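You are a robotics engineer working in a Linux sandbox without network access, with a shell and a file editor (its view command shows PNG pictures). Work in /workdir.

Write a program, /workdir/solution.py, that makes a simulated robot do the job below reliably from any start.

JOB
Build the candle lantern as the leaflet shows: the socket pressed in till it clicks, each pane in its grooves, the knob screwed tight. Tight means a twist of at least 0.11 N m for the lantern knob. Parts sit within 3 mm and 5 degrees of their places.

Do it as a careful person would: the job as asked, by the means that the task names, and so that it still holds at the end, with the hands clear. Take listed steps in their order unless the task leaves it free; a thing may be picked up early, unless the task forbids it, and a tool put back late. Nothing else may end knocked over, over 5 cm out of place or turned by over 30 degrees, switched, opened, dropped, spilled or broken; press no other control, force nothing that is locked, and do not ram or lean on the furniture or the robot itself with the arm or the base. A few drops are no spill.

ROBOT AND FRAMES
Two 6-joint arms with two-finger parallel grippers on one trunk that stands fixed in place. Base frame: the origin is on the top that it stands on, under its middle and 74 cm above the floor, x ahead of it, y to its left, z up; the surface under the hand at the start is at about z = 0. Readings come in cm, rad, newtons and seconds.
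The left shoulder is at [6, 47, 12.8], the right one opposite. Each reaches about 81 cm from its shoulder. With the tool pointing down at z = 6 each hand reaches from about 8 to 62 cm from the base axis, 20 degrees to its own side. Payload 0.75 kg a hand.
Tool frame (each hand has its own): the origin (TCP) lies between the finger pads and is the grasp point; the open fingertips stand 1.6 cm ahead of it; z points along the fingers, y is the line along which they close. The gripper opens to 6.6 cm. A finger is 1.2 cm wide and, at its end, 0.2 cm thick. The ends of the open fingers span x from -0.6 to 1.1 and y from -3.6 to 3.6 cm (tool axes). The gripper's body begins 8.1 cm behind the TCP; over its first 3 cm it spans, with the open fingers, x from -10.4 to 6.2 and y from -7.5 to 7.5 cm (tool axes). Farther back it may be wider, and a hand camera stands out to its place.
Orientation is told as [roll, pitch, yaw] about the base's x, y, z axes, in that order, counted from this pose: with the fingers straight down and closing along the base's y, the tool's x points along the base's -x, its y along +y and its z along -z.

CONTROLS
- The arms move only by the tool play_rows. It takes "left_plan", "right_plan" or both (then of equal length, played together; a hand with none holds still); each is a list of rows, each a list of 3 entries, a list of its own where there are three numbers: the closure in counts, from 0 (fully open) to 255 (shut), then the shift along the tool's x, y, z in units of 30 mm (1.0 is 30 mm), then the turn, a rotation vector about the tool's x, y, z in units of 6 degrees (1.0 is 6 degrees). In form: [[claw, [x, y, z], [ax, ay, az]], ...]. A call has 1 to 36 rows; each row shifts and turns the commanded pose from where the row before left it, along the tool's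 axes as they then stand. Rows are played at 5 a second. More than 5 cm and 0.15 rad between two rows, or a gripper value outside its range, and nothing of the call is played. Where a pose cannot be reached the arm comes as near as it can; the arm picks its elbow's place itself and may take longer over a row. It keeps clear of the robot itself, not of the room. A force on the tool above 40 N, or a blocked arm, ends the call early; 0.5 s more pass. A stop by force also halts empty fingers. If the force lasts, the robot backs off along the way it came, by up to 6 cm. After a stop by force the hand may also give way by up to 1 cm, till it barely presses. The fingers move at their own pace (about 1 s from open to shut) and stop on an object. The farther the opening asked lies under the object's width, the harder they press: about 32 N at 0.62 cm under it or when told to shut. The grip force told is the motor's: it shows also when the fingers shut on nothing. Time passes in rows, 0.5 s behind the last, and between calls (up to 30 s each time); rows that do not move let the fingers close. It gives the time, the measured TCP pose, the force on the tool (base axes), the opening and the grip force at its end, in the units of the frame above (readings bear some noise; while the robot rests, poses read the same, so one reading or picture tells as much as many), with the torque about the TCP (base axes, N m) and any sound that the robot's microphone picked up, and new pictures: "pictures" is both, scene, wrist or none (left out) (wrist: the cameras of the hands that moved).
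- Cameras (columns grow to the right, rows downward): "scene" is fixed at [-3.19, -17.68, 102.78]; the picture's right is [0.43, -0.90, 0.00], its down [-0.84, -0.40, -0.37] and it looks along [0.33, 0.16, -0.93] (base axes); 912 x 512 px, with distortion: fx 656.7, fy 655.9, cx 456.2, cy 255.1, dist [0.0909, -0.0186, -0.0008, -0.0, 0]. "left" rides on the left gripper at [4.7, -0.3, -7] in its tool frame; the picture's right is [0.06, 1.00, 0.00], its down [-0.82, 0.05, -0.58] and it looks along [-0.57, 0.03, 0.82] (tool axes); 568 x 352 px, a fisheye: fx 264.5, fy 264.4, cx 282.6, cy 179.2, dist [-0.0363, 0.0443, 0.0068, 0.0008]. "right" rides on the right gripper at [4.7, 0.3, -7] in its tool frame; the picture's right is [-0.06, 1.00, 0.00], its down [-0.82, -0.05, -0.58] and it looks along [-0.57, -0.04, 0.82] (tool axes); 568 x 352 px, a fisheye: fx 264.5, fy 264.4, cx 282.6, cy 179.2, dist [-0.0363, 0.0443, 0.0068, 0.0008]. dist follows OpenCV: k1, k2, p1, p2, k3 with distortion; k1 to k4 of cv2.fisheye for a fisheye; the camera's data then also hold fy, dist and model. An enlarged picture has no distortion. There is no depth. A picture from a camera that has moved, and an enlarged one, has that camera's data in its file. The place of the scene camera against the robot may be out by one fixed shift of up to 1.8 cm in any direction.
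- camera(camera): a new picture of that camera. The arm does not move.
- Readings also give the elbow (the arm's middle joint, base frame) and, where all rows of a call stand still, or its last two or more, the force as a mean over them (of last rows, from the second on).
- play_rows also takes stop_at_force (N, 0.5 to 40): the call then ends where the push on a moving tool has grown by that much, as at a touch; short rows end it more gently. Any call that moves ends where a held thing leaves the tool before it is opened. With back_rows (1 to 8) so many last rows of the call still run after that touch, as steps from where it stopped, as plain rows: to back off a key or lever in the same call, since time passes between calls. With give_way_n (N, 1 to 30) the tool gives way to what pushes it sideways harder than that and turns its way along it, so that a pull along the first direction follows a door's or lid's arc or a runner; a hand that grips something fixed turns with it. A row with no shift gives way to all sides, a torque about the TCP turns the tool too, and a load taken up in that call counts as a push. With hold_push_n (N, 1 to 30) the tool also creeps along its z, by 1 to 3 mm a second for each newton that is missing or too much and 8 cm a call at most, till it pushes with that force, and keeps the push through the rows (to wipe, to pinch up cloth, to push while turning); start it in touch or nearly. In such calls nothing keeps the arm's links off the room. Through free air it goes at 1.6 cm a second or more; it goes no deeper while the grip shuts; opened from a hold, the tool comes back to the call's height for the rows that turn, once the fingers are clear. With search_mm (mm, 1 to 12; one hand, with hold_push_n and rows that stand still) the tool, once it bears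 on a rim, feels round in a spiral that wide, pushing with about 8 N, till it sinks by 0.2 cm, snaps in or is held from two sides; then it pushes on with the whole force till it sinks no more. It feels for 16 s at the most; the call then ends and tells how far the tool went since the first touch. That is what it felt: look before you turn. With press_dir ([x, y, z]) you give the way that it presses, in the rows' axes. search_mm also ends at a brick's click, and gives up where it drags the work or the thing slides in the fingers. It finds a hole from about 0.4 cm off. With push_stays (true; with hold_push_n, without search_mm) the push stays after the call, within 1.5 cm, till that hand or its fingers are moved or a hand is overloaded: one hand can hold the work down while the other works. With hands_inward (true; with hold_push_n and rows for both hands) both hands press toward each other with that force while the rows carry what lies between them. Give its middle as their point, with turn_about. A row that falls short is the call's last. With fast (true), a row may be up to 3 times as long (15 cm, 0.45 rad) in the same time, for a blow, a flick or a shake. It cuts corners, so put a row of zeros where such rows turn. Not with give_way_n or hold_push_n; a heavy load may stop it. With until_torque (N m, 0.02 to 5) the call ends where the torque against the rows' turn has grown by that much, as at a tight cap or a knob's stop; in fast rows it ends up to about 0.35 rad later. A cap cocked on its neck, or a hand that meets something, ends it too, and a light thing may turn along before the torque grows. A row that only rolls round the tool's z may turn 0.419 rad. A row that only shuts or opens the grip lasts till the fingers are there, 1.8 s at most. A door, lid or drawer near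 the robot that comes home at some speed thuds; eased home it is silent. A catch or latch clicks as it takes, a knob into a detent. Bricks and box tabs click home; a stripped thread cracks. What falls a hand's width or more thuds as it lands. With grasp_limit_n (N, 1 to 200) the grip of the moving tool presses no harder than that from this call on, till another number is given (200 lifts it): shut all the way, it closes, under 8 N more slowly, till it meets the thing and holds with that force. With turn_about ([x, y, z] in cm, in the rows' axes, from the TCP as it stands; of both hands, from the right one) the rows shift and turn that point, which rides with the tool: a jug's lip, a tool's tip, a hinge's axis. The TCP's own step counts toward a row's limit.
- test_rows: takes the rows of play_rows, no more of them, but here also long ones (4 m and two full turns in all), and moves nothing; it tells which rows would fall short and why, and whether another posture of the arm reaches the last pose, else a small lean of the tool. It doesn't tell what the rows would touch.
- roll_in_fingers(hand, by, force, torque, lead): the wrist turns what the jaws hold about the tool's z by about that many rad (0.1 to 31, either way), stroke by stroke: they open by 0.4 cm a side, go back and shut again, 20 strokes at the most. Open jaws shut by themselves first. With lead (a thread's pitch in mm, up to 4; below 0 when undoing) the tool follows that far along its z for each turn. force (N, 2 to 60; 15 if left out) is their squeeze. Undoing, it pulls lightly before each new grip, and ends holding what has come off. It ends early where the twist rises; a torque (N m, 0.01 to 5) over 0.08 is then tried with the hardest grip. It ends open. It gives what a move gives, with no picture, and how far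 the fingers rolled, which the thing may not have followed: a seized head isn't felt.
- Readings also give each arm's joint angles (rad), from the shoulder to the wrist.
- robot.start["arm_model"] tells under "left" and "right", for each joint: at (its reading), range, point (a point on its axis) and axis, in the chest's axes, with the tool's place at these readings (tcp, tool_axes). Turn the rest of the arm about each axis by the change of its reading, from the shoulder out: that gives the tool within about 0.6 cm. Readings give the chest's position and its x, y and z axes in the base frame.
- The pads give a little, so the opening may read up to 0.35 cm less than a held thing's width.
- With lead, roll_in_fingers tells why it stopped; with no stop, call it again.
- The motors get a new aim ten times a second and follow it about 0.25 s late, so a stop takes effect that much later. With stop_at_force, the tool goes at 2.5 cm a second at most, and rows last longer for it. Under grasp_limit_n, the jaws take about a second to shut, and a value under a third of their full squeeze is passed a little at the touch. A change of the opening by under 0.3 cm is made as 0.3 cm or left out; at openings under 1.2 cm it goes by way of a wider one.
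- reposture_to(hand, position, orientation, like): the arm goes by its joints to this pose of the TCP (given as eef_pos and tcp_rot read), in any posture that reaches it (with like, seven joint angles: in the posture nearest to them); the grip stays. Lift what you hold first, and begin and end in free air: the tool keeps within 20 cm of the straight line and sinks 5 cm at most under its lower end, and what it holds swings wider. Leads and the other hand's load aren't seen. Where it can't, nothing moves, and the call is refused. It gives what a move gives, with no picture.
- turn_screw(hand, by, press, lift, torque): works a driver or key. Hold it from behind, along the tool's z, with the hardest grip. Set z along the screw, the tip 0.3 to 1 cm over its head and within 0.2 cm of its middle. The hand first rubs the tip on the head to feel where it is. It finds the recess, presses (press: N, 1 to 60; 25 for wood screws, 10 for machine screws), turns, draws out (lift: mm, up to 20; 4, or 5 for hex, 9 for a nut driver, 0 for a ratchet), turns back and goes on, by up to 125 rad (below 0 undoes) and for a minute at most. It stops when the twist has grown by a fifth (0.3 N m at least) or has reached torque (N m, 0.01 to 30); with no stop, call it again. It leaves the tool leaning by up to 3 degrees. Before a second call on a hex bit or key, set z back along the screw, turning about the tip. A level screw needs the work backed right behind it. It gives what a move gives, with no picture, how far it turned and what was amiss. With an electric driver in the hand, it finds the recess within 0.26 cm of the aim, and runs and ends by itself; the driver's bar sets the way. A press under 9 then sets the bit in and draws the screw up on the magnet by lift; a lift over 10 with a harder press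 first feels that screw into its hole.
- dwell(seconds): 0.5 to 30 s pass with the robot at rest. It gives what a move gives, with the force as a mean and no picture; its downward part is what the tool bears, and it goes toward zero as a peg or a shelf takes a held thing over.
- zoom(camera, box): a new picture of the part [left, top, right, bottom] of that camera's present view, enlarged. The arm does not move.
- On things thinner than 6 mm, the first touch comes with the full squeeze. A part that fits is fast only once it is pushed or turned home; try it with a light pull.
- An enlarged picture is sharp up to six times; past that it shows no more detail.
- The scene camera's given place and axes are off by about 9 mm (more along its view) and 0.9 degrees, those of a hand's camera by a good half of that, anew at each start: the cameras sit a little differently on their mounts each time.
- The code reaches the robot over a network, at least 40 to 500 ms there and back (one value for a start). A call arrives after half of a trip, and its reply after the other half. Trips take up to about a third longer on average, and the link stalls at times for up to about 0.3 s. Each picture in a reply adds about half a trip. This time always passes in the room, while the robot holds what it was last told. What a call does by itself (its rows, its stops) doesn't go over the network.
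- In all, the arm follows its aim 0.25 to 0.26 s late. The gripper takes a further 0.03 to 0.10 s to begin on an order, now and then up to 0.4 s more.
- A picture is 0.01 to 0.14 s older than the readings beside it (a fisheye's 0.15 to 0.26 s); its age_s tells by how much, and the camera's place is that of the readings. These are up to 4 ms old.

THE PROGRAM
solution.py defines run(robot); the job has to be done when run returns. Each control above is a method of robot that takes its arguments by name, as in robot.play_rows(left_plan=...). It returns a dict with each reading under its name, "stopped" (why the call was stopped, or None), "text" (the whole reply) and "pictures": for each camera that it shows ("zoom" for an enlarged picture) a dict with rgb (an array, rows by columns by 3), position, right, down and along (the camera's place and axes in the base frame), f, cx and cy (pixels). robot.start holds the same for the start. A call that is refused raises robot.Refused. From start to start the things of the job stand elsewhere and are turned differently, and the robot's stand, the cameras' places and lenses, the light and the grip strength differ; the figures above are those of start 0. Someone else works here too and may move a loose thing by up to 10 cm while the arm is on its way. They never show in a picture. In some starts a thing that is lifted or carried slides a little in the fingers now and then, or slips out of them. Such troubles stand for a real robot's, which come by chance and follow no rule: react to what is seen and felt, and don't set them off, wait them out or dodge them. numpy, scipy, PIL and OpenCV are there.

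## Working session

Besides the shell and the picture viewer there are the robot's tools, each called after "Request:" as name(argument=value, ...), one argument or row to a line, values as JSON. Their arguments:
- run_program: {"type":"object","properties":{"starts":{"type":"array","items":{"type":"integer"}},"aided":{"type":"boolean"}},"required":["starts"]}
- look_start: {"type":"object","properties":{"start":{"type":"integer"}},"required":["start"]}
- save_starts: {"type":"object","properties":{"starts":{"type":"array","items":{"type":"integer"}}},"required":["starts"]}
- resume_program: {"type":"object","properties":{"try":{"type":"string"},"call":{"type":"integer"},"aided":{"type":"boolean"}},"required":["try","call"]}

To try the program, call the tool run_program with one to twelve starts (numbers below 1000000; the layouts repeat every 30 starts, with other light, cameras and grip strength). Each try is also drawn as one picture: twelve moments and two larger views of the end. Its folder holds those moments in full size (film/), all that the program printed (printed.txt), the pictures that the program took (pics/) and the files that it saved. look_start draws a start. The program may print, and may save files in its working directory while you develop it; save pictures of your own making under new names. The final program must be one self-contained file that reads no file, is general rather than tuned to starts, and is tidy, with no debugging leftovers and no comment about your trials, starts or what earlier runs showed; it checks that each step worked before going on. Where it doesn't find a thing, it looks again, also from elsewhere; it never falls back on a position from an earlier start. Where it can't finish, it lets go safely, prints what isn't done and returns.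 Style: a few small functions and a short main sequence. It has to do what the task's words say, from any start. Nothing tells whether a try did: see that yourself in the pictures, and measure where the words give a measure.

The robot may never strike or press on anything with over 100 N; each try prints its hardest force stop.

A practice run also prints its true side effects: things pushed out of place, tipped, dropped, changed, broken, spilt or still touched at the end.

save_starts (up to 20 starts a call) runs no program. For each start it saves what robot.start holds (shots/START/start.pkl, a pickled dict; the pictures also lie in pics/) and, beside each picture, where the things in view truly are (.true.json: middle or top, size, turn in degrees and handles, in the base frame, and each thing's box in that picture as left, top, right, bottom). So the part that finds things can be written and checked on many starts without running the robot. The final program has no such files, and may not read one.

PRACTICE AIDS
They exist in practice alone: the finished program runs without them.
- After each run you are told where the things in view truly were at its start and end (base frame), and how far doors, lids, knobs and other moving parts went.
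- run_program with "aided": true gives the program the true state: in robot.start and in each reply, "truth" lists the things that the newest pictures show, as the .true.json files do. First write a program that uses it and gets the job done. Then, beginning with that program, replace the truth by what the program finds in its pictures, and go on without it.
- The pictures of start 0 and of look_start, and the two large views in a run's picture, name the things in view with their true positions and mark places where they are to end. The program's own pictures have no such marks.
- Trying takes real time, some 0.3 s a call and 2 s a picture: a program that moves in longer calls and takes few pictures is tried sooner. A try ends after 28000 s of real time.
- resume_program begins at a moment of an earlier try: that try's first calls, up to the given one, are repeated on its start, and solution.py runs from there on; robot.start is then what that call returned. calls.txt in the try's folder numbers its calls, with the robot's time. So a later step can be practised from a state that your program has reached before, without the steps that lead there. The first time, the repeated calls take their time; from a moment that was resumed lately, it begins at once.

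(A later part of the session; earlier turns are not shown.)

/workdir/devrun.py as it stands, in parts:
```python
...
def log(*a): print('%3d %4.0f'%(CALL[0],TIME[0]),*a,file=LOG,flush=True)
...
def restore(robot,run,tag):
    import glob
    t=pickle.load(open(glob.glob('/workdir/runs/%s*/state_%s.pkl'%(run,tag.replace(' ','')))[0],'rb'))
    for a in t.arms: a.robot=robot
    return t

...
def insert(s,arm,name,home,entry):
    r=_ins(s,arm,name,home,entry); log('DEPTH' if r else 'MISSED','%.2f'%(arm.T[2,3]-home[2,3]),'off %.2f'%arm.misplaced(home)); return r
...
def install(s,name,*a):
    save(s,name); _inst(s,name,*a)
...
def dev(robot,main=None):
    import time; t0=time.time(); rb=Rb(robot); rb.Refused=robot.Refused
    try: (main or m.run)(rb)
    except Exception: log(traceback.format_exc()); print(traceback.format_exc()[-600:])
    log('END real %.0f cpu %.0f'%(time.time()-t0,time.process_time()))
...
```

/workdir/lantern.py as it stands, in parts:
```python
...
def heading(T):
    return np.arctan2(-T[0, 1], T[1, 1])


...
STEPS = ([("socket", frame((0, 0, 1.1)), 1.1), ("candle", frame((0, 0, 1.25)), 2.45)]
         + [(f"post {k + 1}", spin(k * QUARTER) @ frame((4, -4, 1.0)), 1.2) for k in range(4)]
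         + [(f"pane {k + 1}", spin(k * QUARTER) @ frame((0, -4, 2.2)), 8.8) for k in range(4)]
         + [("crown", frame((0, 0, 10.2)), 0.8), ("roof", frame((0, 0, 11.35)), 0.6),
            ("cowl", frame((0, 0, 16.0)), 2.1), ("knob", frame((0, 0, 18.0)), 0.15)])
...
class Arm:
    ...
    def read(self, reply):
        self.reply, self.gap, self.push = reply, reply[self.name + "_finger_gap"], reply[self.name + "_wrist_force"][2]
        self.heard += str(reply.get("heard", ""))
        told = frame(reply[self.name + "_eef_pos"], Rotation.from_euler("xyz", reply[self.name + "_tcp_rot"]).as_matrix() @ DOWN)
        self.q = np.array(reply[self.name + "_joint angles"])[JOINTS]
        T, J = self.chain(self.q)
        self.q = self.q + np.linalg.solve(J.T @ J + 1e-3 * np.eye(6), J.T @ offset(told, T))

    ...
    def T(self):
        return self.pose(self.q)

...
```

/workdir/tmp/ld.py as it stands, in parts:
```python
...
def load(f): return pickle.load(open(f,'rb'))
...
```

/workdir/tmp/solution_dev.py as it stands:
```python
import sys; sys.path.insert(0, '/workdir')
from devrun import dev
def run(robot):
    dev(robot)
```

```bash
cd /workdir
cp tmp/solution_dev.py solution.py; awk '/SAVED crown/{p=1} p' runs/040_start77/log.txt | cut -c1-420; ls runs/040_start77 runs/040_start77/film
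```

```text
343  665 SAVED crown call 343
343  665 PICK crown right [ 18.52 -28.79   0.  ]
347  677 fit#71 measure crown p [ 18.47 -28.59   0.07] d [-0.05  0.2   0.07] [ 0.15  0.21 -0.23] match 0.91 seen 0.91 f 493
347  677  lean right [-1.47  2.19 -1.12]
350  683  land right n 2 miss 0.104 dz 0.12
351  683 fit#72 measure crown p [ 18.58 -28.64   0.01] d [ 0.07 -0.01 -0.04] [-0.1   0.13 -0.05] match 0.91 seen 0.82 f 210
352  684  push right miss [0.1  0.15 0.11] F [-0.2, 0.0, 1.9]
353  686  push right miss [0.11 0.09 0.05] F [-0.3, -0.8, 1.4]
354  687  grip right 2.89 33.0 [ 22.05 -31.06   1.95]
357  695  push right miss [-0.09  0.07  0.24] F [-0.2, 0.1, 10.6]
359  697 PICK crown left [20.89 -2.95 -0.  ]
363  712 fit#73 measure crown p [21.31 -4.21  0.17] d [ 0.42 -1.26  0.17] [ 0.01 -0.36  0.7 ] match 0.88 seen 0.88 f 467
363  712  lean left [2.29 1.13 0.54]
366  717  land left n 2 miss 0.073 dz 0.16
367  717 fit#74 measure crown p [21.13 -4.37  0.17] d [-0.1  -0.16 -0.01] [ 0.02  0.22 -0.03] match 0.93 seen 0.83 f 207
368  719  push left miss [ 0.18  0.08 -0.05] F [0.9, -1.4, 1.6]
369  720  grip left 2.89 32.8 [23.45 -0.79  2.1 ]
372  729 fit#75 inspect crown p [0.02 0.   0.04] d [0.02 0.   0.04] [ 0.47 -0.48 -0.03] match 0.75 seen 0.64 f 132
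373  729 fit#76 sight  p [12.88 17.43  0.38] d [-0.14 -0.16  0.07] [-0.41  0.03 -0.06] match 0.59 seen 0.53 f 345
373  729  lean left [2.23 1.54 0.54]
375  734 fit#77 sight  p [12.94 17.55  0.31] d [ 0.05  0.01 -0.06] [-0.05 -0.05  0.06] match 0.66 seen 0.31 f 341
375  734  lean left [2.27 1.6  0.66]
377  738  land left n 2 miss 0.054 dz 0.14
377  738  free 1.4
378  740  sink dz -0.05 F [-0.5, -0.3, 3.0] turn [-5.5   3.43 -1.61] tq [ 0.21 -0.06  0.04]
379  741  push left miss [ 0.02 -0.18  0.33] F [0.1, 1.0, 11.6]
379  741 DEPTH -0.17 off 0.21
382  744 fit#78 lies_flat crown p [13.01 17.66 10.42] d [ 0.08  0.1  -0.09] [0.04 0.07 0.16] match 0.80 seen 0.90 f 394
382  744 FLAT crown True
382  744 SAVED roof call 382
382  744 PICK roof right [ 46.07 -53.23  -0.  ]
386  757 fit#79 measure roof p [ 45.95 -53.3    0.05] d [-0.12 -0.07  0.05] [ 0.44  0.51 -0.01] match 0.98 seen 1.00 f 514
386  757  lean right [-1.83  1.61 -1.12]
389  762  land right n 2 miss 0.036 dz 0.05
390  762 fit#80 measure roof p [ 46.1  -53.4    0.04] d [ 0.02  0.02 -0.02] [-0.05  0.08  0.09] match 0.98 seen 0.90 f 331
391  764  push right miss [-0.04  0.01 -0.15] F [0.8, 0.7, 0.8]
392  765  push right miss [ 0.18 -0.04  0.09] F [-0.5, -0.1, -2.4]
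393  767  grip right 3.08 33.5 [ 46.55 -53.61   4.95]
396  778  push right miss [ 0.05 -0.05  0.27] F [0.4, -0.8, 8.1]
398  780 PICK roof left [20.57 -2.56 -0.  ]
402  793 fit#81 measure roof p [20.92 -3.86  0.2 ] d [ 0.35 -1.31  0.2 ] [0.58 0.09 1.1 ] match 0.97 seen 1.00 f 483
402  793  lean left [2.33 1.02 0.66]
406  801  land left n 3 miss 0.075 dz 0.12
407  801 fit#82 measure roof p [20.82 -4.08  0.25] d [-0.13 -0.07  0.03] [-0.05 -0.03 -0.02] match 0.97 seen 0.90 f 328
408  802  push left miss [-0.   -0.04  0.11] F [0.9, -0.5, 2.5]
409  804  push left miss [ 0.01 -0.02  0.06] F [0.1, 0.4, 2.2]
410  805  grip left 3.08 33.6 [20.77 -4.33  4.77]
413  810 fit#83 inspect roof p [-0.01 -0.    0.  ] d [-0.01 -0.    0.  ] [-0.04  0.08 -0.08] match 0.90 seen 0.84 f 284
414  810 fit#84 sight  p [13.12 17.79  0.15] d [ 0.19  0.23 -0.16] [ 0.81  0.41 -0.51] match 0.64 seen 0.57 f 229
414  810  lean left [2.37 0.11 0.66]
416  814 fit#85 sight  p [13.18 17.48  0.17] d [-0.07 -0.05  0.05] [ 0.01 -0.06  0.16] match 0.95 seen 0.42 f 286
416  814  lean left [2.42 0.11 0.69]
423  829  land left n 7 miss 0.065 dz 0.12
423  829  free 1.3
424  831  sink dz 0.59 F [-2.5, -0.4, 15.8] turn [  2.06 -18.17   3.44] tq [ 0.19  0.23 -0.01]
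424  831 MISSED 0.49 off 0.18
425  832  push left miss [0.22 0.11 0.37] F [-0.3, 0.3, -2.9]
425  832 TROUBLE roof Trouble('the roof does not go in') left [13.45 17.32 18.02] 3.08
425  832 SAVED trouble425 call 425
426  834  push left miss [0.12 0.13 0.23] F [0.6, -0.8, -3.5]
428  835 fit#86 inspect roof p [0.01 0.   0.45] d [0.01 0.   0.45] [ 0.07  0.01 -0.17] match 0.91 seen 0.85 f 284
429  835 fit#87 sight  p [13.24 17.49  0.05] d [ 0.08  0.02 -0.12] [-0.46 -0.01  0.06] match 0.49 seen 0.64 f 229
431  840 fit#88 find_lantern  p [13.06 17.39  0.11] d [-0.1  -0.08 -0.06] [-0.05 -0.03  0.52] match 0.88 seen 0.26 f 264
433  846 fit#89 find_lantern  p [13.31 17.59  0.18] d [0.15 0.12 0.01] [-0.02  0.    0.19] match 0.98 seen 0.22 f 264
433  846 TROUBLE roof Trouble('the lantern is not where it was') left [19.84 19.36 31.3 ] 3.08
433  846 SAVED trouble433 call 433
434  848  push left miss [ 0.08 -0.04 -0.06] F [-0.9, 3.3, -5.4]
436  850 fit#90 inspect roof p [ 0.02 -0.    0.01] d [ 0.02 -0.    0.01] [-0.   -0.19  0.01] match 0.89 seen 0.85 f 293
437  850 fit#91 sight  p [13.24 17.41  0.13] d [0.18 0.02 0.13] [-0.36 -0.09 -0.55] match 0.62 seen 0.64 f 229
437  850  lean left [2.33 0.47 0.69]
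439  854 fit#92 sight  p [13.18 17.54  0.17] d [-0.03  0.02  0.04] [-0.   -0.01  0.15] match 0.92 seen 0.41 f 304
439  854  lean left [2.33 0.47 0.63]
449  875  land left n 10 miss 0.076 dz 0.06
449  875  free 1.0
450  876  sink dz 0.12 F [-0.9, -0.3, 4.6] turn [ 0.76 -3.14  2.49] tq [ 0.18 -0.09  0.05]
451  878  push left miss [ 0.04 -0.11  0.52] F [-1.1, 0.8, 15.9]
451  878 DEPTH 0.02 off 0.19
454  880 fit#93 lies_flat roof p [13.26 17.49 11.55] d [ 0.09 -0.05  0.03] [-0.55  0.23  0.06] match 0.98 seen 1.00 f 460
454  880 FLAT roof True
454  880 SAVED cowl call 454
454  880 PICK cowl right [42.79 -4.74 -0.  ]
458  892 fit#94 measure cowl p [42.78 -4.61  0.32] d [-0.01  0.13  0.32] [ 0.23 -0.34 -0.01] match 0.80 seen 1.00 f 884
462  900  land right n 3 miss 0.038 dz -0.17
463  900 fit#95 measure cowl p [42.79 -4.64  0.34] d [ 0.01 -0.04  0.02] [ 0.32 -0.48 -0.01] match 0.76 seen 0.93 f 735
464  902  push right miss [ 0.05 -0.03 -0.03] F [1.0, 0.6, 1.9]
465  903  grip right 1.63 33.5 [42.99 -4.54  2.52]
468  913  push right miss [0.2  0.23 0.63] F [0.0, -3.2, 14.4]
470  915 PICK cowl left [15.7  -0.24  0.  ]
474  930 fit#96 measure cowl p [16.28 -1.46  0.52] d [ 0.58 -1.22  0.52] [-0.19 -0.11  0.  ] match 0.82 seen 0.97 f 893
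480  942  land left n 5 miss 0.054 dz 0.08
481  942 fit#97 measure cowl p [16.21 -1.46  0.47] d [-0.06 -0.   -0.05] [-0.09 -0.19  0.  ] match 0.84 seen 0.89 f 761
482  944  push left miss [ 0.    0.1  -0.13] F [-0.2, 1.7, 1.0]
483  945  push left miss [ 0.07  0.11 -0.1 ] F [-0.3, 2.6, 0.4]
484  946  grip left 1.67 32.6 [16.37 -1.68  3.02]
487  951 fit#98 inspect cowl p [ 0.01 -0.01 -0.02] d [ 0.01 -0.01 -0.02] [-0.14 -0.6   0.09] match 0.84 seen 0.73 f 716
488  951 fit#99 sight  p [13.19 17.27  0.19] d [ 0.02 -0.28  0.02] [-0.66  0.01  0.04] match 1.00 seen 0.73 f 434
488  951  lean left [2.26 1.13 0.63]
489  955  land left n 1 miss 0.289 dz 0.04
490  955 fit#100 sight  p [13.19 17.58  0.19] d [-0.    0.05 -0.01] [-0.02  0.06  0.01] match 0.98 seen 0.74 f 394
490  955  lean left [2.2  1.14 0.75]
494  963  land left n 4 miss 0.031 dz 0.13
494  963  free 1.0
495  965  sink dz -0.01 F [0.2, 0.8, 0.3] turn [-0.17  0.01 -0.58] tq [-0.05 -0.04 -0.02]
496  966  push left miss [0.02 0.08 0.05] F [1.0, -0.3, 1.3]
497  968  push left miss [ 0.04 -0.11  0.46] F [-0.6, 0.9, 14.3]
497  968 DEPTH -0.04 off 0.14
499  971 SAVED knob call 499
499  971 PICK knob right [ 31.26 -10.24   0.  ]
503  983 fit#101 measure knob p [31.52 -9.95  0.02] d [0.26 0.29 0.02] [ 0.01 -0.01  0.  ] match 0.69 seen 1.00 f 943
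505  987  land right n 1 miss 0.084 dz -0.01
506  987 fit#102 measure knob p [31.52 -9.97  0.03] d [-0.   -0.02  0.01] [ 0.01 -0.01 -0.01] match 0.59 seen 1.00 f 978
507  988  push right miss [-0.04 -0.07  0.01] F [-0.8, -1.1, 1.9]
508  990  grip right 2.51 32.9 [ 31.46 -10.09   2.11]
511  997  push right miss [0.11 0.1  0.31] F [-0.6, -2.4, 12.7]
513  999 PICK knob left [14.61 -0.4   0.  ]
517 1014 fit#103 measure knob p [15.05 -1.84  0.34] d [ 0.44 -1.43  0.34] [ 0.02 -0.07 -0.01] match 0.71 seen 1.00 f 955
519 1017  land left n 1 miss 0.070 dz -0.01
520 1017 fit#104 measure knob p [14.98 -1.85  0.33] d [-0.07 -0.01 -0.01] [-0.01 -0.04 -0.  ] match 0.62 seen 1.00 f 978
521 1019  push left miss [ 0.02  0.04 -0.06] F [0.6, 0.3, 2.3]
522 1020  grip left 2.51 33.2 [15.02 -1.74  2.45]
525 1026 fit#105 inspect knob p [-0.09 -0.01  0.07] d [-0.09 -0.01  0.07] [-0.23  1.64  0.08] match 0.61 seen 0.72 f 1006
526 1026 fit#106 sight  p [13.16 17.44  0.27] d [-0.06 -0.15  0.07] [-0.5   0.22  0.05] match 0.98 seen 0.77 f 433
526 1026  lean left [1.94 1.62 0.75]
527 1030  land left n 1 miss 0.245 dz -0.15
528 1030 fit#107 sight  p [13.24 17.67  0.2 ] d [-0.    0.04 -0.08] [ 0.05 -0.05  0.09] match 0.99 seen 0.77 f 385
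528 1030  lean left [2.   1.58 0.81]
532 1038  land left n 4 miss 0.024 dz 0.04
532 1038  free 1.3
533 1040  sink dz 0.47 F [-1.2, -0.2, 12.5] turn [  1.25 -11.11   1.88] tq [-0.07  0.04 -0.01]
534 1041  push left miss [-0.01 -0.17  0.4 ] F [-0.2, 0.2, 12.7]
534 1041 DEPTH -0.10 off 0.20
535 1105 TEXT roll_in_fingers fingers rolled: 18.326 | strokes: 7
536 1166 TEXT roll_in_fingers fingers rolled: 12.566 | strokes: 5
537 1221 STOPPED roll_in_fingers the twist at the wrist rose to the torque asked for
537 1221 TEXT roll_in_fingers fingers rolled: 8.587 | strokes: 5 | stopped: the twist at the wrist rose to the torque asked for
538 1243 STOPPED roll_in_fingers the twist at the wrist rose to the torque asked for
538 1243 TEXT roll_in_fingers fingers rolled: 0.89 | strokes: 2 | stopped: the twist at the wrist rose to the torque asked for
541 1251 END real 1194 cpu 82
runs/040_start77:
calls.txt
film
film.png
log.txt
ov
pics
printed.txt
solution.py
state_candle.pkl
state_cowl.pkl
state_crown.pkl
state_knob.pkl
state_pane1.pkl
state_pane2.pkl
state_pane3.pkl
state_pane4.pkl
state_post1.pkl
state_post2.pkl
state_post3.pkl
state_post4.pkl
state_roof.pkl
state_socket.pkl
state_trouble425.pkl
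state_trouble433.pkl
survey.pkl

runs/040_start77/film:
00_0s.png
01_41s.png
02_84s.png
03_153s.png
04_214s.png
05_307s.png
06_386s.png
07_534s.png
08_732s.png
09_959s.png
10_1105s.png
11_1251s.png
```

View /workdir/runs/040_start77/film.png

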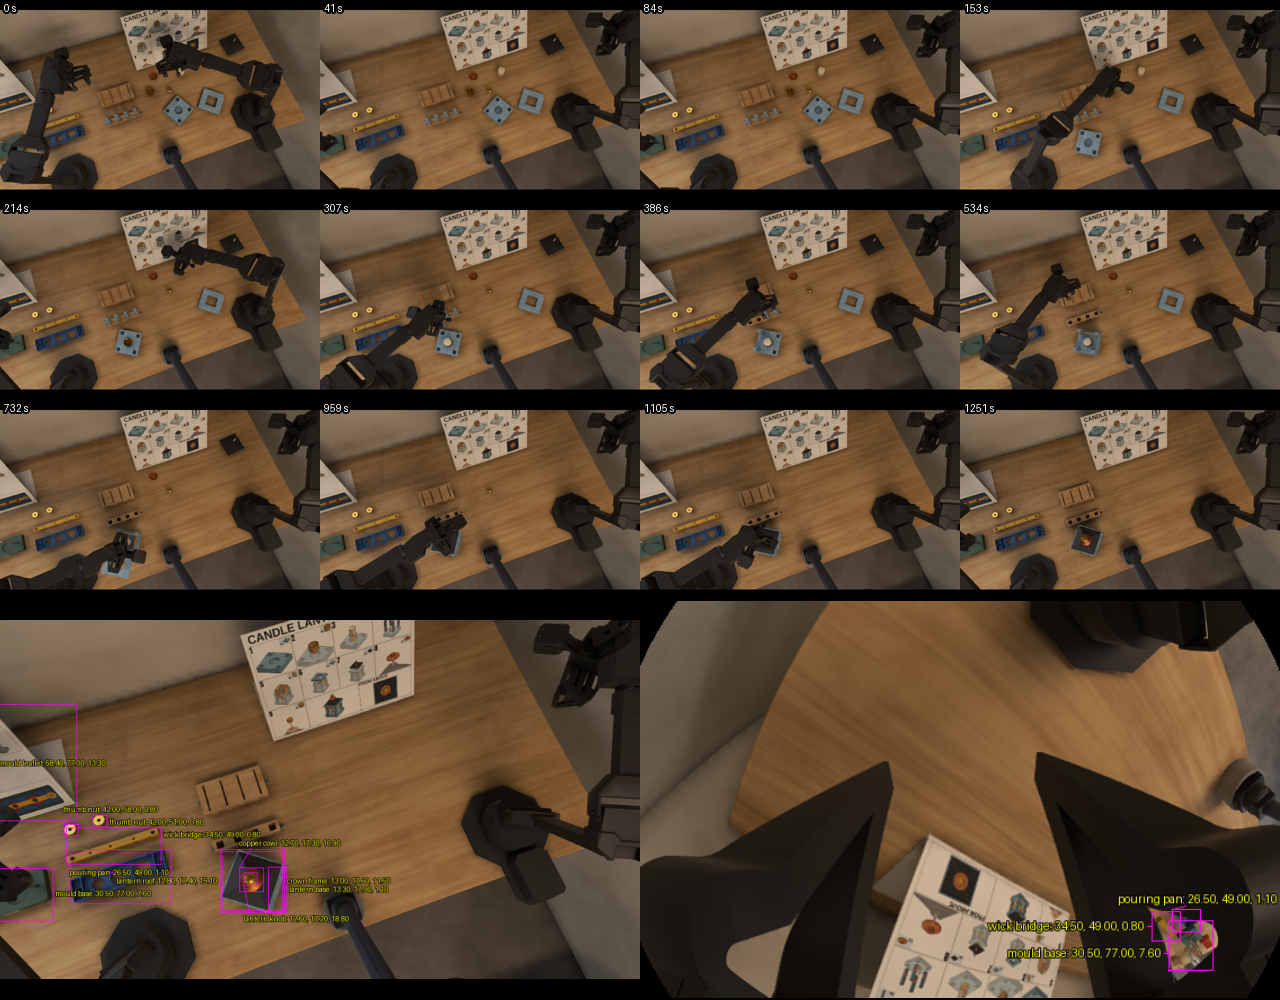

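```bash
cd /workdir && tail -14 runs/040_start77/calls.txt | cut -c1-600; for d in runs/034_start6[1-8] runs/038_start7[01] runs/040_start*; do echo $d; grep -E "roll_in_fingers fingers" $d/log.txt | sed -e 's/.*TEXT roll_in_fingers fingers rolled: //' -e 's/strokes: //' -e 's/stopped: the twist at the wrist rose to the torque asked for/S/' | tr '\n' ';'; echo; done
```

```text
528 1030.0 s zoom
529 1032.1 s play_rows
530 1034.2 s play_rows
531 1036.2 s play_rows
532 1038.2 s play_rows
533 1039.9 s play_rows
534 1041.1 s play_rows
535 1104.8 s roll_in_fingers
536 1165.5 s roll_in_fingers
537 1221.1 s roll_in_fingers
538 1242.7 s roll_in_fingers
539 1243.8 s play_rows
540 1245.2 s play_rows
541 1251.2 s play_rows
runs/034_start61
18.326 | 7;15.708 | 6;15.708 | 6;3.142 | 2 | stopped: the grip shut on nothing;
runs/034_start62
15.184 | 6;9.425 | 4;14.137 | 5;0.489 | 2 | S;
runs/034_start63
18.326 | 7;15.708 | 6;3.979 | 5 | S;
runs/034_start64

runs/034_start65
18.326 | 7;15.708 | 6;4.136 | 4 | S;
runs/034_start66
15.184 | 6;5.428 | 5;5.899 | 7;10.489 | 6;1.937 | 3 | S;
runs/034_start67

runs/034_start68
4.119 | 4;10.751 | 5;12.392 | 5;12.392 | 5;0.087 | 2 | S;
runs/038_start70
18.326 | 7;15.882 | 6;4.747 | 4 | S;0.576 | 2 | S;-0.07 | 2 | S;-0.506 | 2;0.698 | 2 | S;0.14 | 2 | S;
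runs/038_start71
18.326 | 7;15.708 | 6;4.224 | 4 | S;0.471 | 2 | S;0.0 | 2 | S;0.0 | 2 | S;-0.506 | 1;0.209 | 2 | S;0.436 | 2 | S;
runs/040_start69
18.151 | 7;15.882 | 6;4.328 | 4 | S;0.96 | 2 | S;
runs/040_start72
18.326 | 7;15.882 | 6;4.416 | 3 | stopped: the grip shut on nothing;
runs/040_start73
18.326 | 7;15.708 | 6;4.398 | 5 | S;0.454 | 2 | S;
runs/040_start74
18.5 | 7;15.708 | 6;4.922 | 4 | S;0.681 | 2 | S;
runs/040_start75
18.326 | 7;15.708 | 6;4.625 | 4 | S;0.454 | 2 | S;
runs/040_start76
18.326 | 7;12.566 | 5;9.634 | 6 | S;0.593 | 2 | S;
runs/040_start77
18.326 | 7;12.566 | 5;8.587 | 5 | S;0.89 | 2 | S;
runs/040_start79
18.326 | 7;15.708 | 6;4.433 | 4 | S;0.524 | 2 | S;
```

```bash
cd /workdir && cat > solution.py <<'E'
import sys; sys.path.insert(0, '/workdir')
from devrun import dev, restore, log, m, np
def tr(rb,tag,arm):
    r=rb.camera(camera='left')
    out={}
    for t in r['truth']:
        n=t.get('name','')
        if any(k in n for k in('crown','roof','knob','lantern base','cowl')): out[n.split()[-1]]=(t.get('middle'),t.get('turn',t.get('turned')))
    arm.read(r)
    log('TR',tag,'tcp',arm.T[:3,3],'hd %.0f'%np.degrees(m.heading(arm.T)),'F',r['left_wrist_force'],'tq',r['left_torque'],'gap',arm.gap,out)
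    return r
def screw(arm):
    rb=arm.robot; arm.load=[]
    r=tr(rb,'begin',arm); log(r['truth'][:2])
    tight=0
    for k in range(12):
        r=rb.roll_in_fingers(hand=arm.name,by=31,force=15,torque=.16,lead=1); arm.read(r); arm.aim=arm.q
        tr(rb,'roll %d'%k,arm)
        tight+=bool(r['stopped'])
        if tight==2: break
m.screw=screw
def main(rb):
    t=restore(rb,'040_start77','knob')
    t.install(*m.STEPS[-1]); tr(rb,'end',t.left)
def run(robot):
    dev(robot,main)
E
```

```text
(no output)
```

Request:
resume_program(
  try="040_start77",
  call=499,
  aided=true,
)

```text
start 77: the program ran to its end; ended at 1045 s after 38 calls; force stops 0; side effects: lantern knob is still touched; picture: runs/042_start77/film.png
truly, at the start (base frame, cm): lantern base middle [20.0, -11.1, 1.1], turned -61.0 degrees; votive candle middle [39.5, -20.0, 2.9], turned 20.0 degrees; grooved post middle [25.5, 23.9, 5.5], turned 90.0 degrees; amber pane middle [38.5, 23.8, 4.4], turned 0.0 degrees; grooved post middle [25.5, 19.3, 5.5], turned 90.0 degrees; amber pane middle [38.5, 19.4, 4.4], turned 0.0 degrees; grooved post middle [25.5, 14.7, 5.5], turned 90.0 degrees; amber pane middle [38.5, 14.8, 4.4], turned 0.0 degrees; grooved post middle [25.5, 10.1, 5.5], turned 90.0 degrees; amber pane middle [38.5, 10.0, 4.4], turned 0.0 degrees; crown frame middle [18.8, -29.3, 0.9], turned -129.0 degrees; lantern roof middle [45.9, -53.2, 3.4], turned 96.0 degrees; copper cowl middle [43.0, -5.1, 0.8], turned -59.0 degrees; candle socket middle [34.1, -0.6, 1.3], turned -99.0 degrees; lantern knob middle [31.9, -10.6, 1.2], turned -146.0 degrees; lantern leaflet middle [58.5, -18.5, 13.3], turned -90.0 degrees
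truly, at the end (base frame, cm): lantern base middle [12.9, 18.2, 1.1], turned -31.0 degrees; crown frame middle [13.0, 18.1, 11.1], turned 150.0 degrees; lantern roof middle [13.1, 18.1, 14.7], turned -120.0 degrees; copper cowl middle [13.1, 18.0, 16.5], turned 25.0 degrees; lantern knob middle [13.1, 18.1, 19.0], turned -159.0 degrees; pouring pan middle [26.5, 49.0, 1.1], turned -90.0 degrees; wick bridge middle [34.5, 49.0, 0.8], turned -90.0 degrees
                                                                  ~~~~~~~~^^^^^^^^^^^^^^^^^^^^^^^^
  File "/workdir/lantern.py", line 909, in put
    screw(arm)
    ~~~~~^^^^^
  File "solution.py", line 14, in screw
    r=tr(rb,'begin',arm); log(r['truth'][:2])
  File "solution.py", line 9, in tr
    arm.read(r)
    ~~~~~~~~^^^
  File "/workdir/lantern.py", line 335, in read
    self.reply, self.gap, self.push = reply, reply[self.name + "_finger_gap"], reply[self.name + "_wrist_force"][2]
                                             ~~~~~^^^^^^^^^^^^^^^^^^^^^^^^^^^
KeyError: 'left_finger_gap'
```

```bash
cd /workdir; cut -c1-260 runs/042_start77/log.txt | head -30; python - <<'E'
import json,glob
f=sorted(glob.glob('/workdir/shots/0/pics/*scene*.true.json'))
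print(f); d=json.load(open(f[0])); print(type(d)); print(json.dumps(d if isinstance(d,list) else d)[:700])
E
sed -i 's/^    arm.read(r)\n    log//' solution.py && python - <<'E'
s=open('/workdir/solution.py').read()
s=s.replace("    arm.read(r)\n    log('TR'","    t_=r['truth']; r=arm.reply\n    log('TR'").replace("    return r\ndef screw","    return t_\ndef screw").replace("log(r['truth'][:2])","log(r[:2])")
open('/workdir/solution.py','w').write(s)
E
```

```text
  0    0 SAVED knob call 0
  0    0 PICK knob right [ 31.26 -10.24   0.  ]
  4  983 fit#1 measure knob p [31.49 -9.95  0.06] d [0.23 0.29 0.06] [ 0.01  0.01 -0.  ] match 0.64 seen 1.00 f 946
  6  987  land right n 1 miss 0.048 dz -0.05
  7  987 fit#2 measure knob p [31.5  -9.96  0.03] d [ 0.   -0.01 -0.03] [ 0.01 -0.05 -0.  ] match 0.71 seen 1.00 f 976
  8  988  push right miss [-0.03 -0.07  0.01] F [0.1, -0.5, 1.3]
  9  990  grip right 2.51 33.0 [ 31.53 -10.1    2.25]
 12  997  push right miss [0.17 0.09 0.29] F [-1.5, -2.3, 13.1]
 14 1000 PICK knob left [14.67 -0.4  -0.  ]
 18 1014 fit#3 measure knob p [15.1  -1.83  0.34] d [ 0.43 -1.42  0.34] [ 0.01 -0.05 -0.  ] match 0.65 seen 1.00 f 950
 22 1022  land left n 3 miss 0.049 dz -0.07
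 23 1022 fit#4 measure knob p [15.05 -1.87  0.32] d [-0.06 -0.04 -0.02] [-0.02 -0.    0.01] match 0.59 seen 1.00 f 977
 24 1023  push left miss [-0.02  0.03  0.04] F [0.4, -0.6, 1.6]
 25 1024  grip left 2.51 32.8 [14.99 -1.83  2.62]
 28 1030 fit#5 inspect knob p [-0.12 -0.02  0.05] d [-0.12 -0.02  0.05] [-0.32  5.32  0.09] match 0.59 seen 0.73 f 1005
 29 1030 fit#6 sight  p [13.19 17.47  0.25] d [-0.03 -0.12  0.06] [-0.25  0.13  0.09] match 1.00 seen 0.78 f 435
 29 1030  lean left [2.04 1.37 0.75]
 31 1036  land left n 2 miss 0.298 dz 0.00
 32 1036 fit#7 sight  p [13.21 17.63  0.24] d [-0.03  0.06 -0.02] [ 0.02  0.03 -0.05] match 0.98 seen 0.78 f 390
 32 1036  lean left [2.02 1.35 0.86]
 35 1042  land left n 3 miss 0.040 dz -0.02
 35 1042  free 1.0
 36 1044  sink dz 0.46 F [-0.1, -0.6, 11.7] turn [ -1.05 -12.31   5.82] tq [0.06 0.02 0.04]
 37 1045  push left miss [ 0.   -0.11  0.42] F [-0.4, -1.5, 10.2]
 37 1045 DEPTH -0.08 off 0.14
 38 1045 Traceback (most recent call last):
  File "/workdir/devrun.py", line 78, in dev
    try: (main or m.run)(rb)
         ~~~~~~~~~~~~~~~^^^^
  File "solution.py", line 24, in main
['/workdir/shots/0/pics/000_scene.true.json']
<class 'dict'>
{"time_s": 0.0, "things": [{"name": "lantern base", "centre": [18.2, 2.6, 1.1], "size": [11.2, 11.2, 2.2], "yaw": 154.0, "tilt": 0, "foot_top_z": [0.0, 2.2], "box": [351, 265, 449, 361]}, {"name": "votive candle", "centre": [35.5, 5.1, 2.9], "size": [3.6, 3.6, 5.7], "yaw": -1.0, "tilt": 0, "foot_top_z": [0.0, 5.7], "box": [424, 199, 447, 230]}, {"name": "grooved post", "centre": [25.5, 33.9, 5.5], "size": [1.6, 1.6, 10.0], "yaw": 90.0, "tilt": 0, "foot_top_z": [0.5, 10.5], "box": [235, 163, 264, 198]}, {"name": "amber pane", "centre": [38.5, 33.8, 4.4], "size": [7.1, 0.3, 7.8], "yaw": 0.0, "tilt": 2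, "foot_top_z": [0.5, 8.3], "box": [278, 97, 308, 149]}, {"name": "grooved post", "centre": [2
```

```bash
cd /workdir && cat > solution.py <<'E'
import sys; sys.path.insert(0, '/workdir')
from devrun import dev, restore, log, m, np
def tr(rb,tag,arm):
    truth=rb.camera(camera='left')['truth']; r=arm.reply
    if isinstance(truth,dict): truth=truth.get('things',truth)
    out={t['name'].split()[-1]:(t['centre'],t['yaw'],t['tilt']) for t in truth if any(k in t['name'] for k in('crown','roof','knob','lantern base'))}
    log('TR',tag,'tcp',arm.T[:3,3],'hd %.0f'%np.degrees(m.heading(arm.T)),'F',r['left_wrist_force'],'gap',arm.gap,out)
def screw(arm):
    rb=arm.robot; arm.load=[]
    tr(rb,'begin',arm)
    tight=0
    for k in range(16):
        r=rb.roll_in_fingers(hand=arm.name,by=5.2,force=15,torque=.16,lead=1); arm.read(r); arm.aim=arm.q
        tr(rb,'roll %d'%k,arm)
        tight+=bool(r['stopped'])
        if tight==2: break
m.screw=screw
def main(rb):
    t=restore(rb,'040_start77','knob')
    t.install(*m.STEPS[-1]); tr(rb,'end',t.left)
def run(robot):
    dev(robot,main)
E
```

```text
(no output)
```

Request:
resume_program(
  try="040_start77",
  call=499,
  aided=true,
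)

```text
start 77: the program ran to its end; ended at 1263 s after 59 calls; force stops 0; side effects: none; picture: runs/043_start77/film.png
truly, at the start (base frame, cm): lantern base middle [20.0, -11.1, 1.1], turned -61.0 degrees; votive candle middle [39.5, -20.0, 2.9], turned 20.0 degrees; grooved post middle [25.5, 23.9, 5.5], turned 90.0 degrees; amber pane middle [38.5, 23.8, 4.4], turned 0.0 degrees; grooved post middle [25.5, 19.3, 5.5], turned 90.0 degrees; amber pane middle [38.5, 19.4, 4.4], turned 0.0 degrees; grooved post middle [25.5, 14.7, 5.5], turned 90.0 degrees; amber pane middle [38.5, 14.8, 4.4], turned 0.0 degrees; grooved post middle [25.5, 10.1, 5.5], turned 90.0 degrees; amber pane middle [38.5, 10.0, 4.4], turned 0.0 degrees; crown frame middle [18.8, -29.3, 0.9], turned -129.0 degrees; lantern roof middle [45.9, -53.2, 3.4], turned 96.0 degrees; copper cowl middle [43.0, -5.1, 0.8], turned -59.0 degrees; candle socket middle [34.1, -0.6, 1.3], turned -99.0 degrees; lantern knob middle [31.9, -10.6, 1.2], turned -146.0 degrees; lantern leaflet middle [58.5, -18.5, 13.3], turned -90.0 degrees
truly, at the end (base frame, cm): lantern base middle [12.9, 18.1, 1.1], turned -31.0 degrees; crown frame middle [12.9, 18.1, 11.1], turned 148.0 degrees; lantern roof middle [12.8, 18.1, 14.7], turned -122.0 degrees; copper cowl middle [12.8, 18.2, 16.5], turned 23.0 degrees; lantern knob middle [12.8, 18.1, 18.4], turned -179.0 degrees; pouring pan middle [26.5, 49.0, 1.1], turned -90.0 degrees; wick bridge middle [34.5, 49.0, 0.8], turned -90.0 degrees
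```

```bash
cd /workdir; awk '/inspect knob/{p=1} p' runs/043_start77/log.txt | cut -c1-330
```

```text
 28 1030 fit#5 inspect knob p [-0.08 -0.01  0.07] d [-0.08 -0.01  0.07] [-0.03  1.96 -0.01] match 0.62 seen 0.72 f 1006
 29 1030 fit#6 sight  p [13.15 17.46  0.23] d [-0.07 -0.13  0.04] [-0.29  0.18  0.12] match 0.98 seen 0.78 f 428
 29 1030  lean left [1.99 1.41 0.75]
 30 1034  land left n 1 miss 0.358 dz -0.26
 31 1034 fit#7 sight  p [13.22 17.62  0.21] d [ 0.01  0.05 -0.03] [ 0.03 -0.04 -0.09] match 0.98 seen 0.77 f 384
 31 1034  lean left [2.04 1.39 0.83]
 35 1042  land left n 4 miss 0.020 dz -0.02
 35 1042  free 0.9
 36 1044  sink dz 0.47 F [-1.1, -0.7, 12.1] turn [ 0.24 -9.14  1.96] tq [-0.01  0.06  0.01]
 37 1045  push left miss [ 0.04 -0.12  0.43] F [-0.1, 0.5, 11.3]
 37 1045 DEPTH -0.07 off 0.17
 38 1045 TR begin tcp [13.22 17.65 20.37] hd -75 F [-0.1, 0.5, 11.3] gap 2.51 {'base': ([12.9, 18.2, 1.1], -31.0, 0), 'frame': ([13.0, 18.0, 11.1], 150.0, 0), 'roof': ([13.1, 18.0, 14.7], -120.0, 0), 'knob': ([13.1, 18.0, 19.0], -160.0, 0)}
 39 1064 TEXT roll_in_fingers fingers rolled: 5.201 | strokes: 3
 40 1064 TR roll 0 tcp [13.06 17.5  20.17] hd 167 F [1.3, -1.0, -0.4] gap 3.99 {'base': ([12.9, 18.2, 1.1], -31.0, 0), 'frame': ([13.0, 18.1, 11.1], 149.0, 0), 'roof': ([13.0, 18.1, 14.7], -121.0, 0), 'knob': ([13.0, 18.1, 19.0], -87.0, 0)}
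 41 1092 TEXT roll_in_fingers fingers rolled: 5.201 | strokes: 3
 42 1092 TR roll 1 tcp [12.92 17.57 19.81] hd -130 F [-0.1, -0.8, 0.3] gap 3.88 {'base': ([12.9, 18.1, 1.1], -31.0, 0), 'frame': ([12.9, 18.1, 11.1], 149.0, 0), 'roof': ([12.9, 18.1, 14.7], -122.0, 0), 'knob': ([12.9, 18.1, 18.9], -22.0, 0)}
 43 1121 TEXT roll_in_fingers fingers rolled: 5.201 | strokes: 4
 44 1121 TR roll 2 tcp [12.9  17.56 19.43] hd -67 F [0.4, -2.1, 0.6] gap 3.88 {'base': ([12.9, 18.1, 1.1], -31.0, 0), 'frame': ([12.9, 18.1, 11.1], 149.0, 0), 'roof': ([12.9, 18.1, 14.7], -122.0, 0), 'knob': ([12.9, 18.1, 18.8], 40.0, 0)}
 45 1141 TEXT roll_in_fingers fingers rolled: 5.201 | strokes: 3
 46 1141 TR roll 3 tcp [12.92 17.62 19.28] hd 176 F [-0.5, -0.1, 0.3] gap 3.88 {'base': ([12.9, 18.1, 1.1], -31.0, 0), 'frame': ([12.9, 18.1, 11.1], 149.0, 0), 'roof': ([12.9, 18.1, 14.7], -122.0, 0), 'knob': ([12.9, 18.1, 18.7], 103.0, 0)}
 47 1169 TEXT roll_in_fingers fingers rolled: 5.201 | strokes: 3
 48 1169 TR roll 4 tcp [12.92 17.71 19.04] hd -121 F [0.3, -3.1, 0.7] gap 3.88 {'base': ([12.9, 18.1, 1.1], -31.0, 0), 'frame': ([12.9, 18.1, 11.1], 149.0, 0), 'roof': ([12.9, 18.1, 14.7], -121.0, 0), 'knob': ([12.9, 18.1, 18.6], 167.0, 0)}
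 49 1200 TEXT roll_in_fingers fingers rolled: 5.201 | strokes: 4
 50 1200 TR roll 5 tcp [12.87 17.87 18.72] hd -58 F [0.3, -2.5, 0.5] gap 3.65 {'base': ([12.9, 18.1, 1.1], -31.0, 0), 'frame': ([12.9, 18.2, 11.1], 149.0, 0), 'roof': ([12.9, 18.2, 14.7], -121.0, 0), 'knob': ([12.9, 18.2, 18.6], -132.0, 0)}
 51 1219 TEXT roll_in_fingers fingers rolled: 5.201 | strokes: 3
 52 1219 TR roll 6 tcp [12.97 18.05 18.56] hd -176 F [-0.5, 1.0, -1.5] gap 3.57 {'base': ([12.9, 18.1, 1.1], -31.0, 0), 'frame': ([12.9, 18.2, 11.1], 149.0, 0), 'roof': ([12.9, 18.2, 14.7], -121.0, 0), 'knob': ([12.9, 18.2, 18.5], -69.0, 0)}
 53 1246 STOPPED roll_in_fingers the twist at the wrist rose to the torque asked for
 53 1246 TEXT roll_in_fingers fingers rolled: 2.932 | strokes: 3 | stopped: the twist at the wrist rose to the torque asked for
 54 1246 TR roll 7 tcp [13.1  17.98 18.39] hd -108 F [0.6, -0.4, -0.4] gap 3.5 {'base': ([12.9, 18.1, 1.1], -31.0, 0), 'frame': ([12.9, 18.1, 11.1], 148.0, 0), 'roof': ([12.9, 18.1, 14.7], -122.0, 0), 'knob': ([12.9, 18.1, 18.4], -179.0, 0)}
 55 1260 STOPPED roll_in_fingers the twist at the wrist rose to the torque asked for
 55 1260 TEXT roll_in_fingers fingers rolled: 0.489 | strokes: 2 | stopped: the twist at the wrist rose to the torque asked for
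 56 1260 TR roll 8 tcp [13.26 17.97 18.37] hd -139 F [0.6, -0.8, 0.4] gap 3.5 {'base': ([12.9, 18.1, 1.1], -31.0, 0), 'frame': ([12.9, 18.1, 11.1], 148.0, 0), 'roof': ([12.8, 18.1, 14.7], -122.0, 0), 'knob': ([12.8, 18.1, 18.4], -179.0, 0)}
 59 1262 TR end tcp [13.02 18.16 22.34] hd -140 F [-0.2, -0.3, -3.1] gap 4.6 {'base': ([12.9, 18.1, 1.1], -31.0, 0), 'frame': ([12.9, 18.1, 11.1], 148.0, 0), 'roof': ([12.8, 18.1, 14.7], -122.0, 0), 'knob': ([12.8, 18.1, 18.4], -179.0, 0)}
 59 1262 END real 531 cpu 4
```

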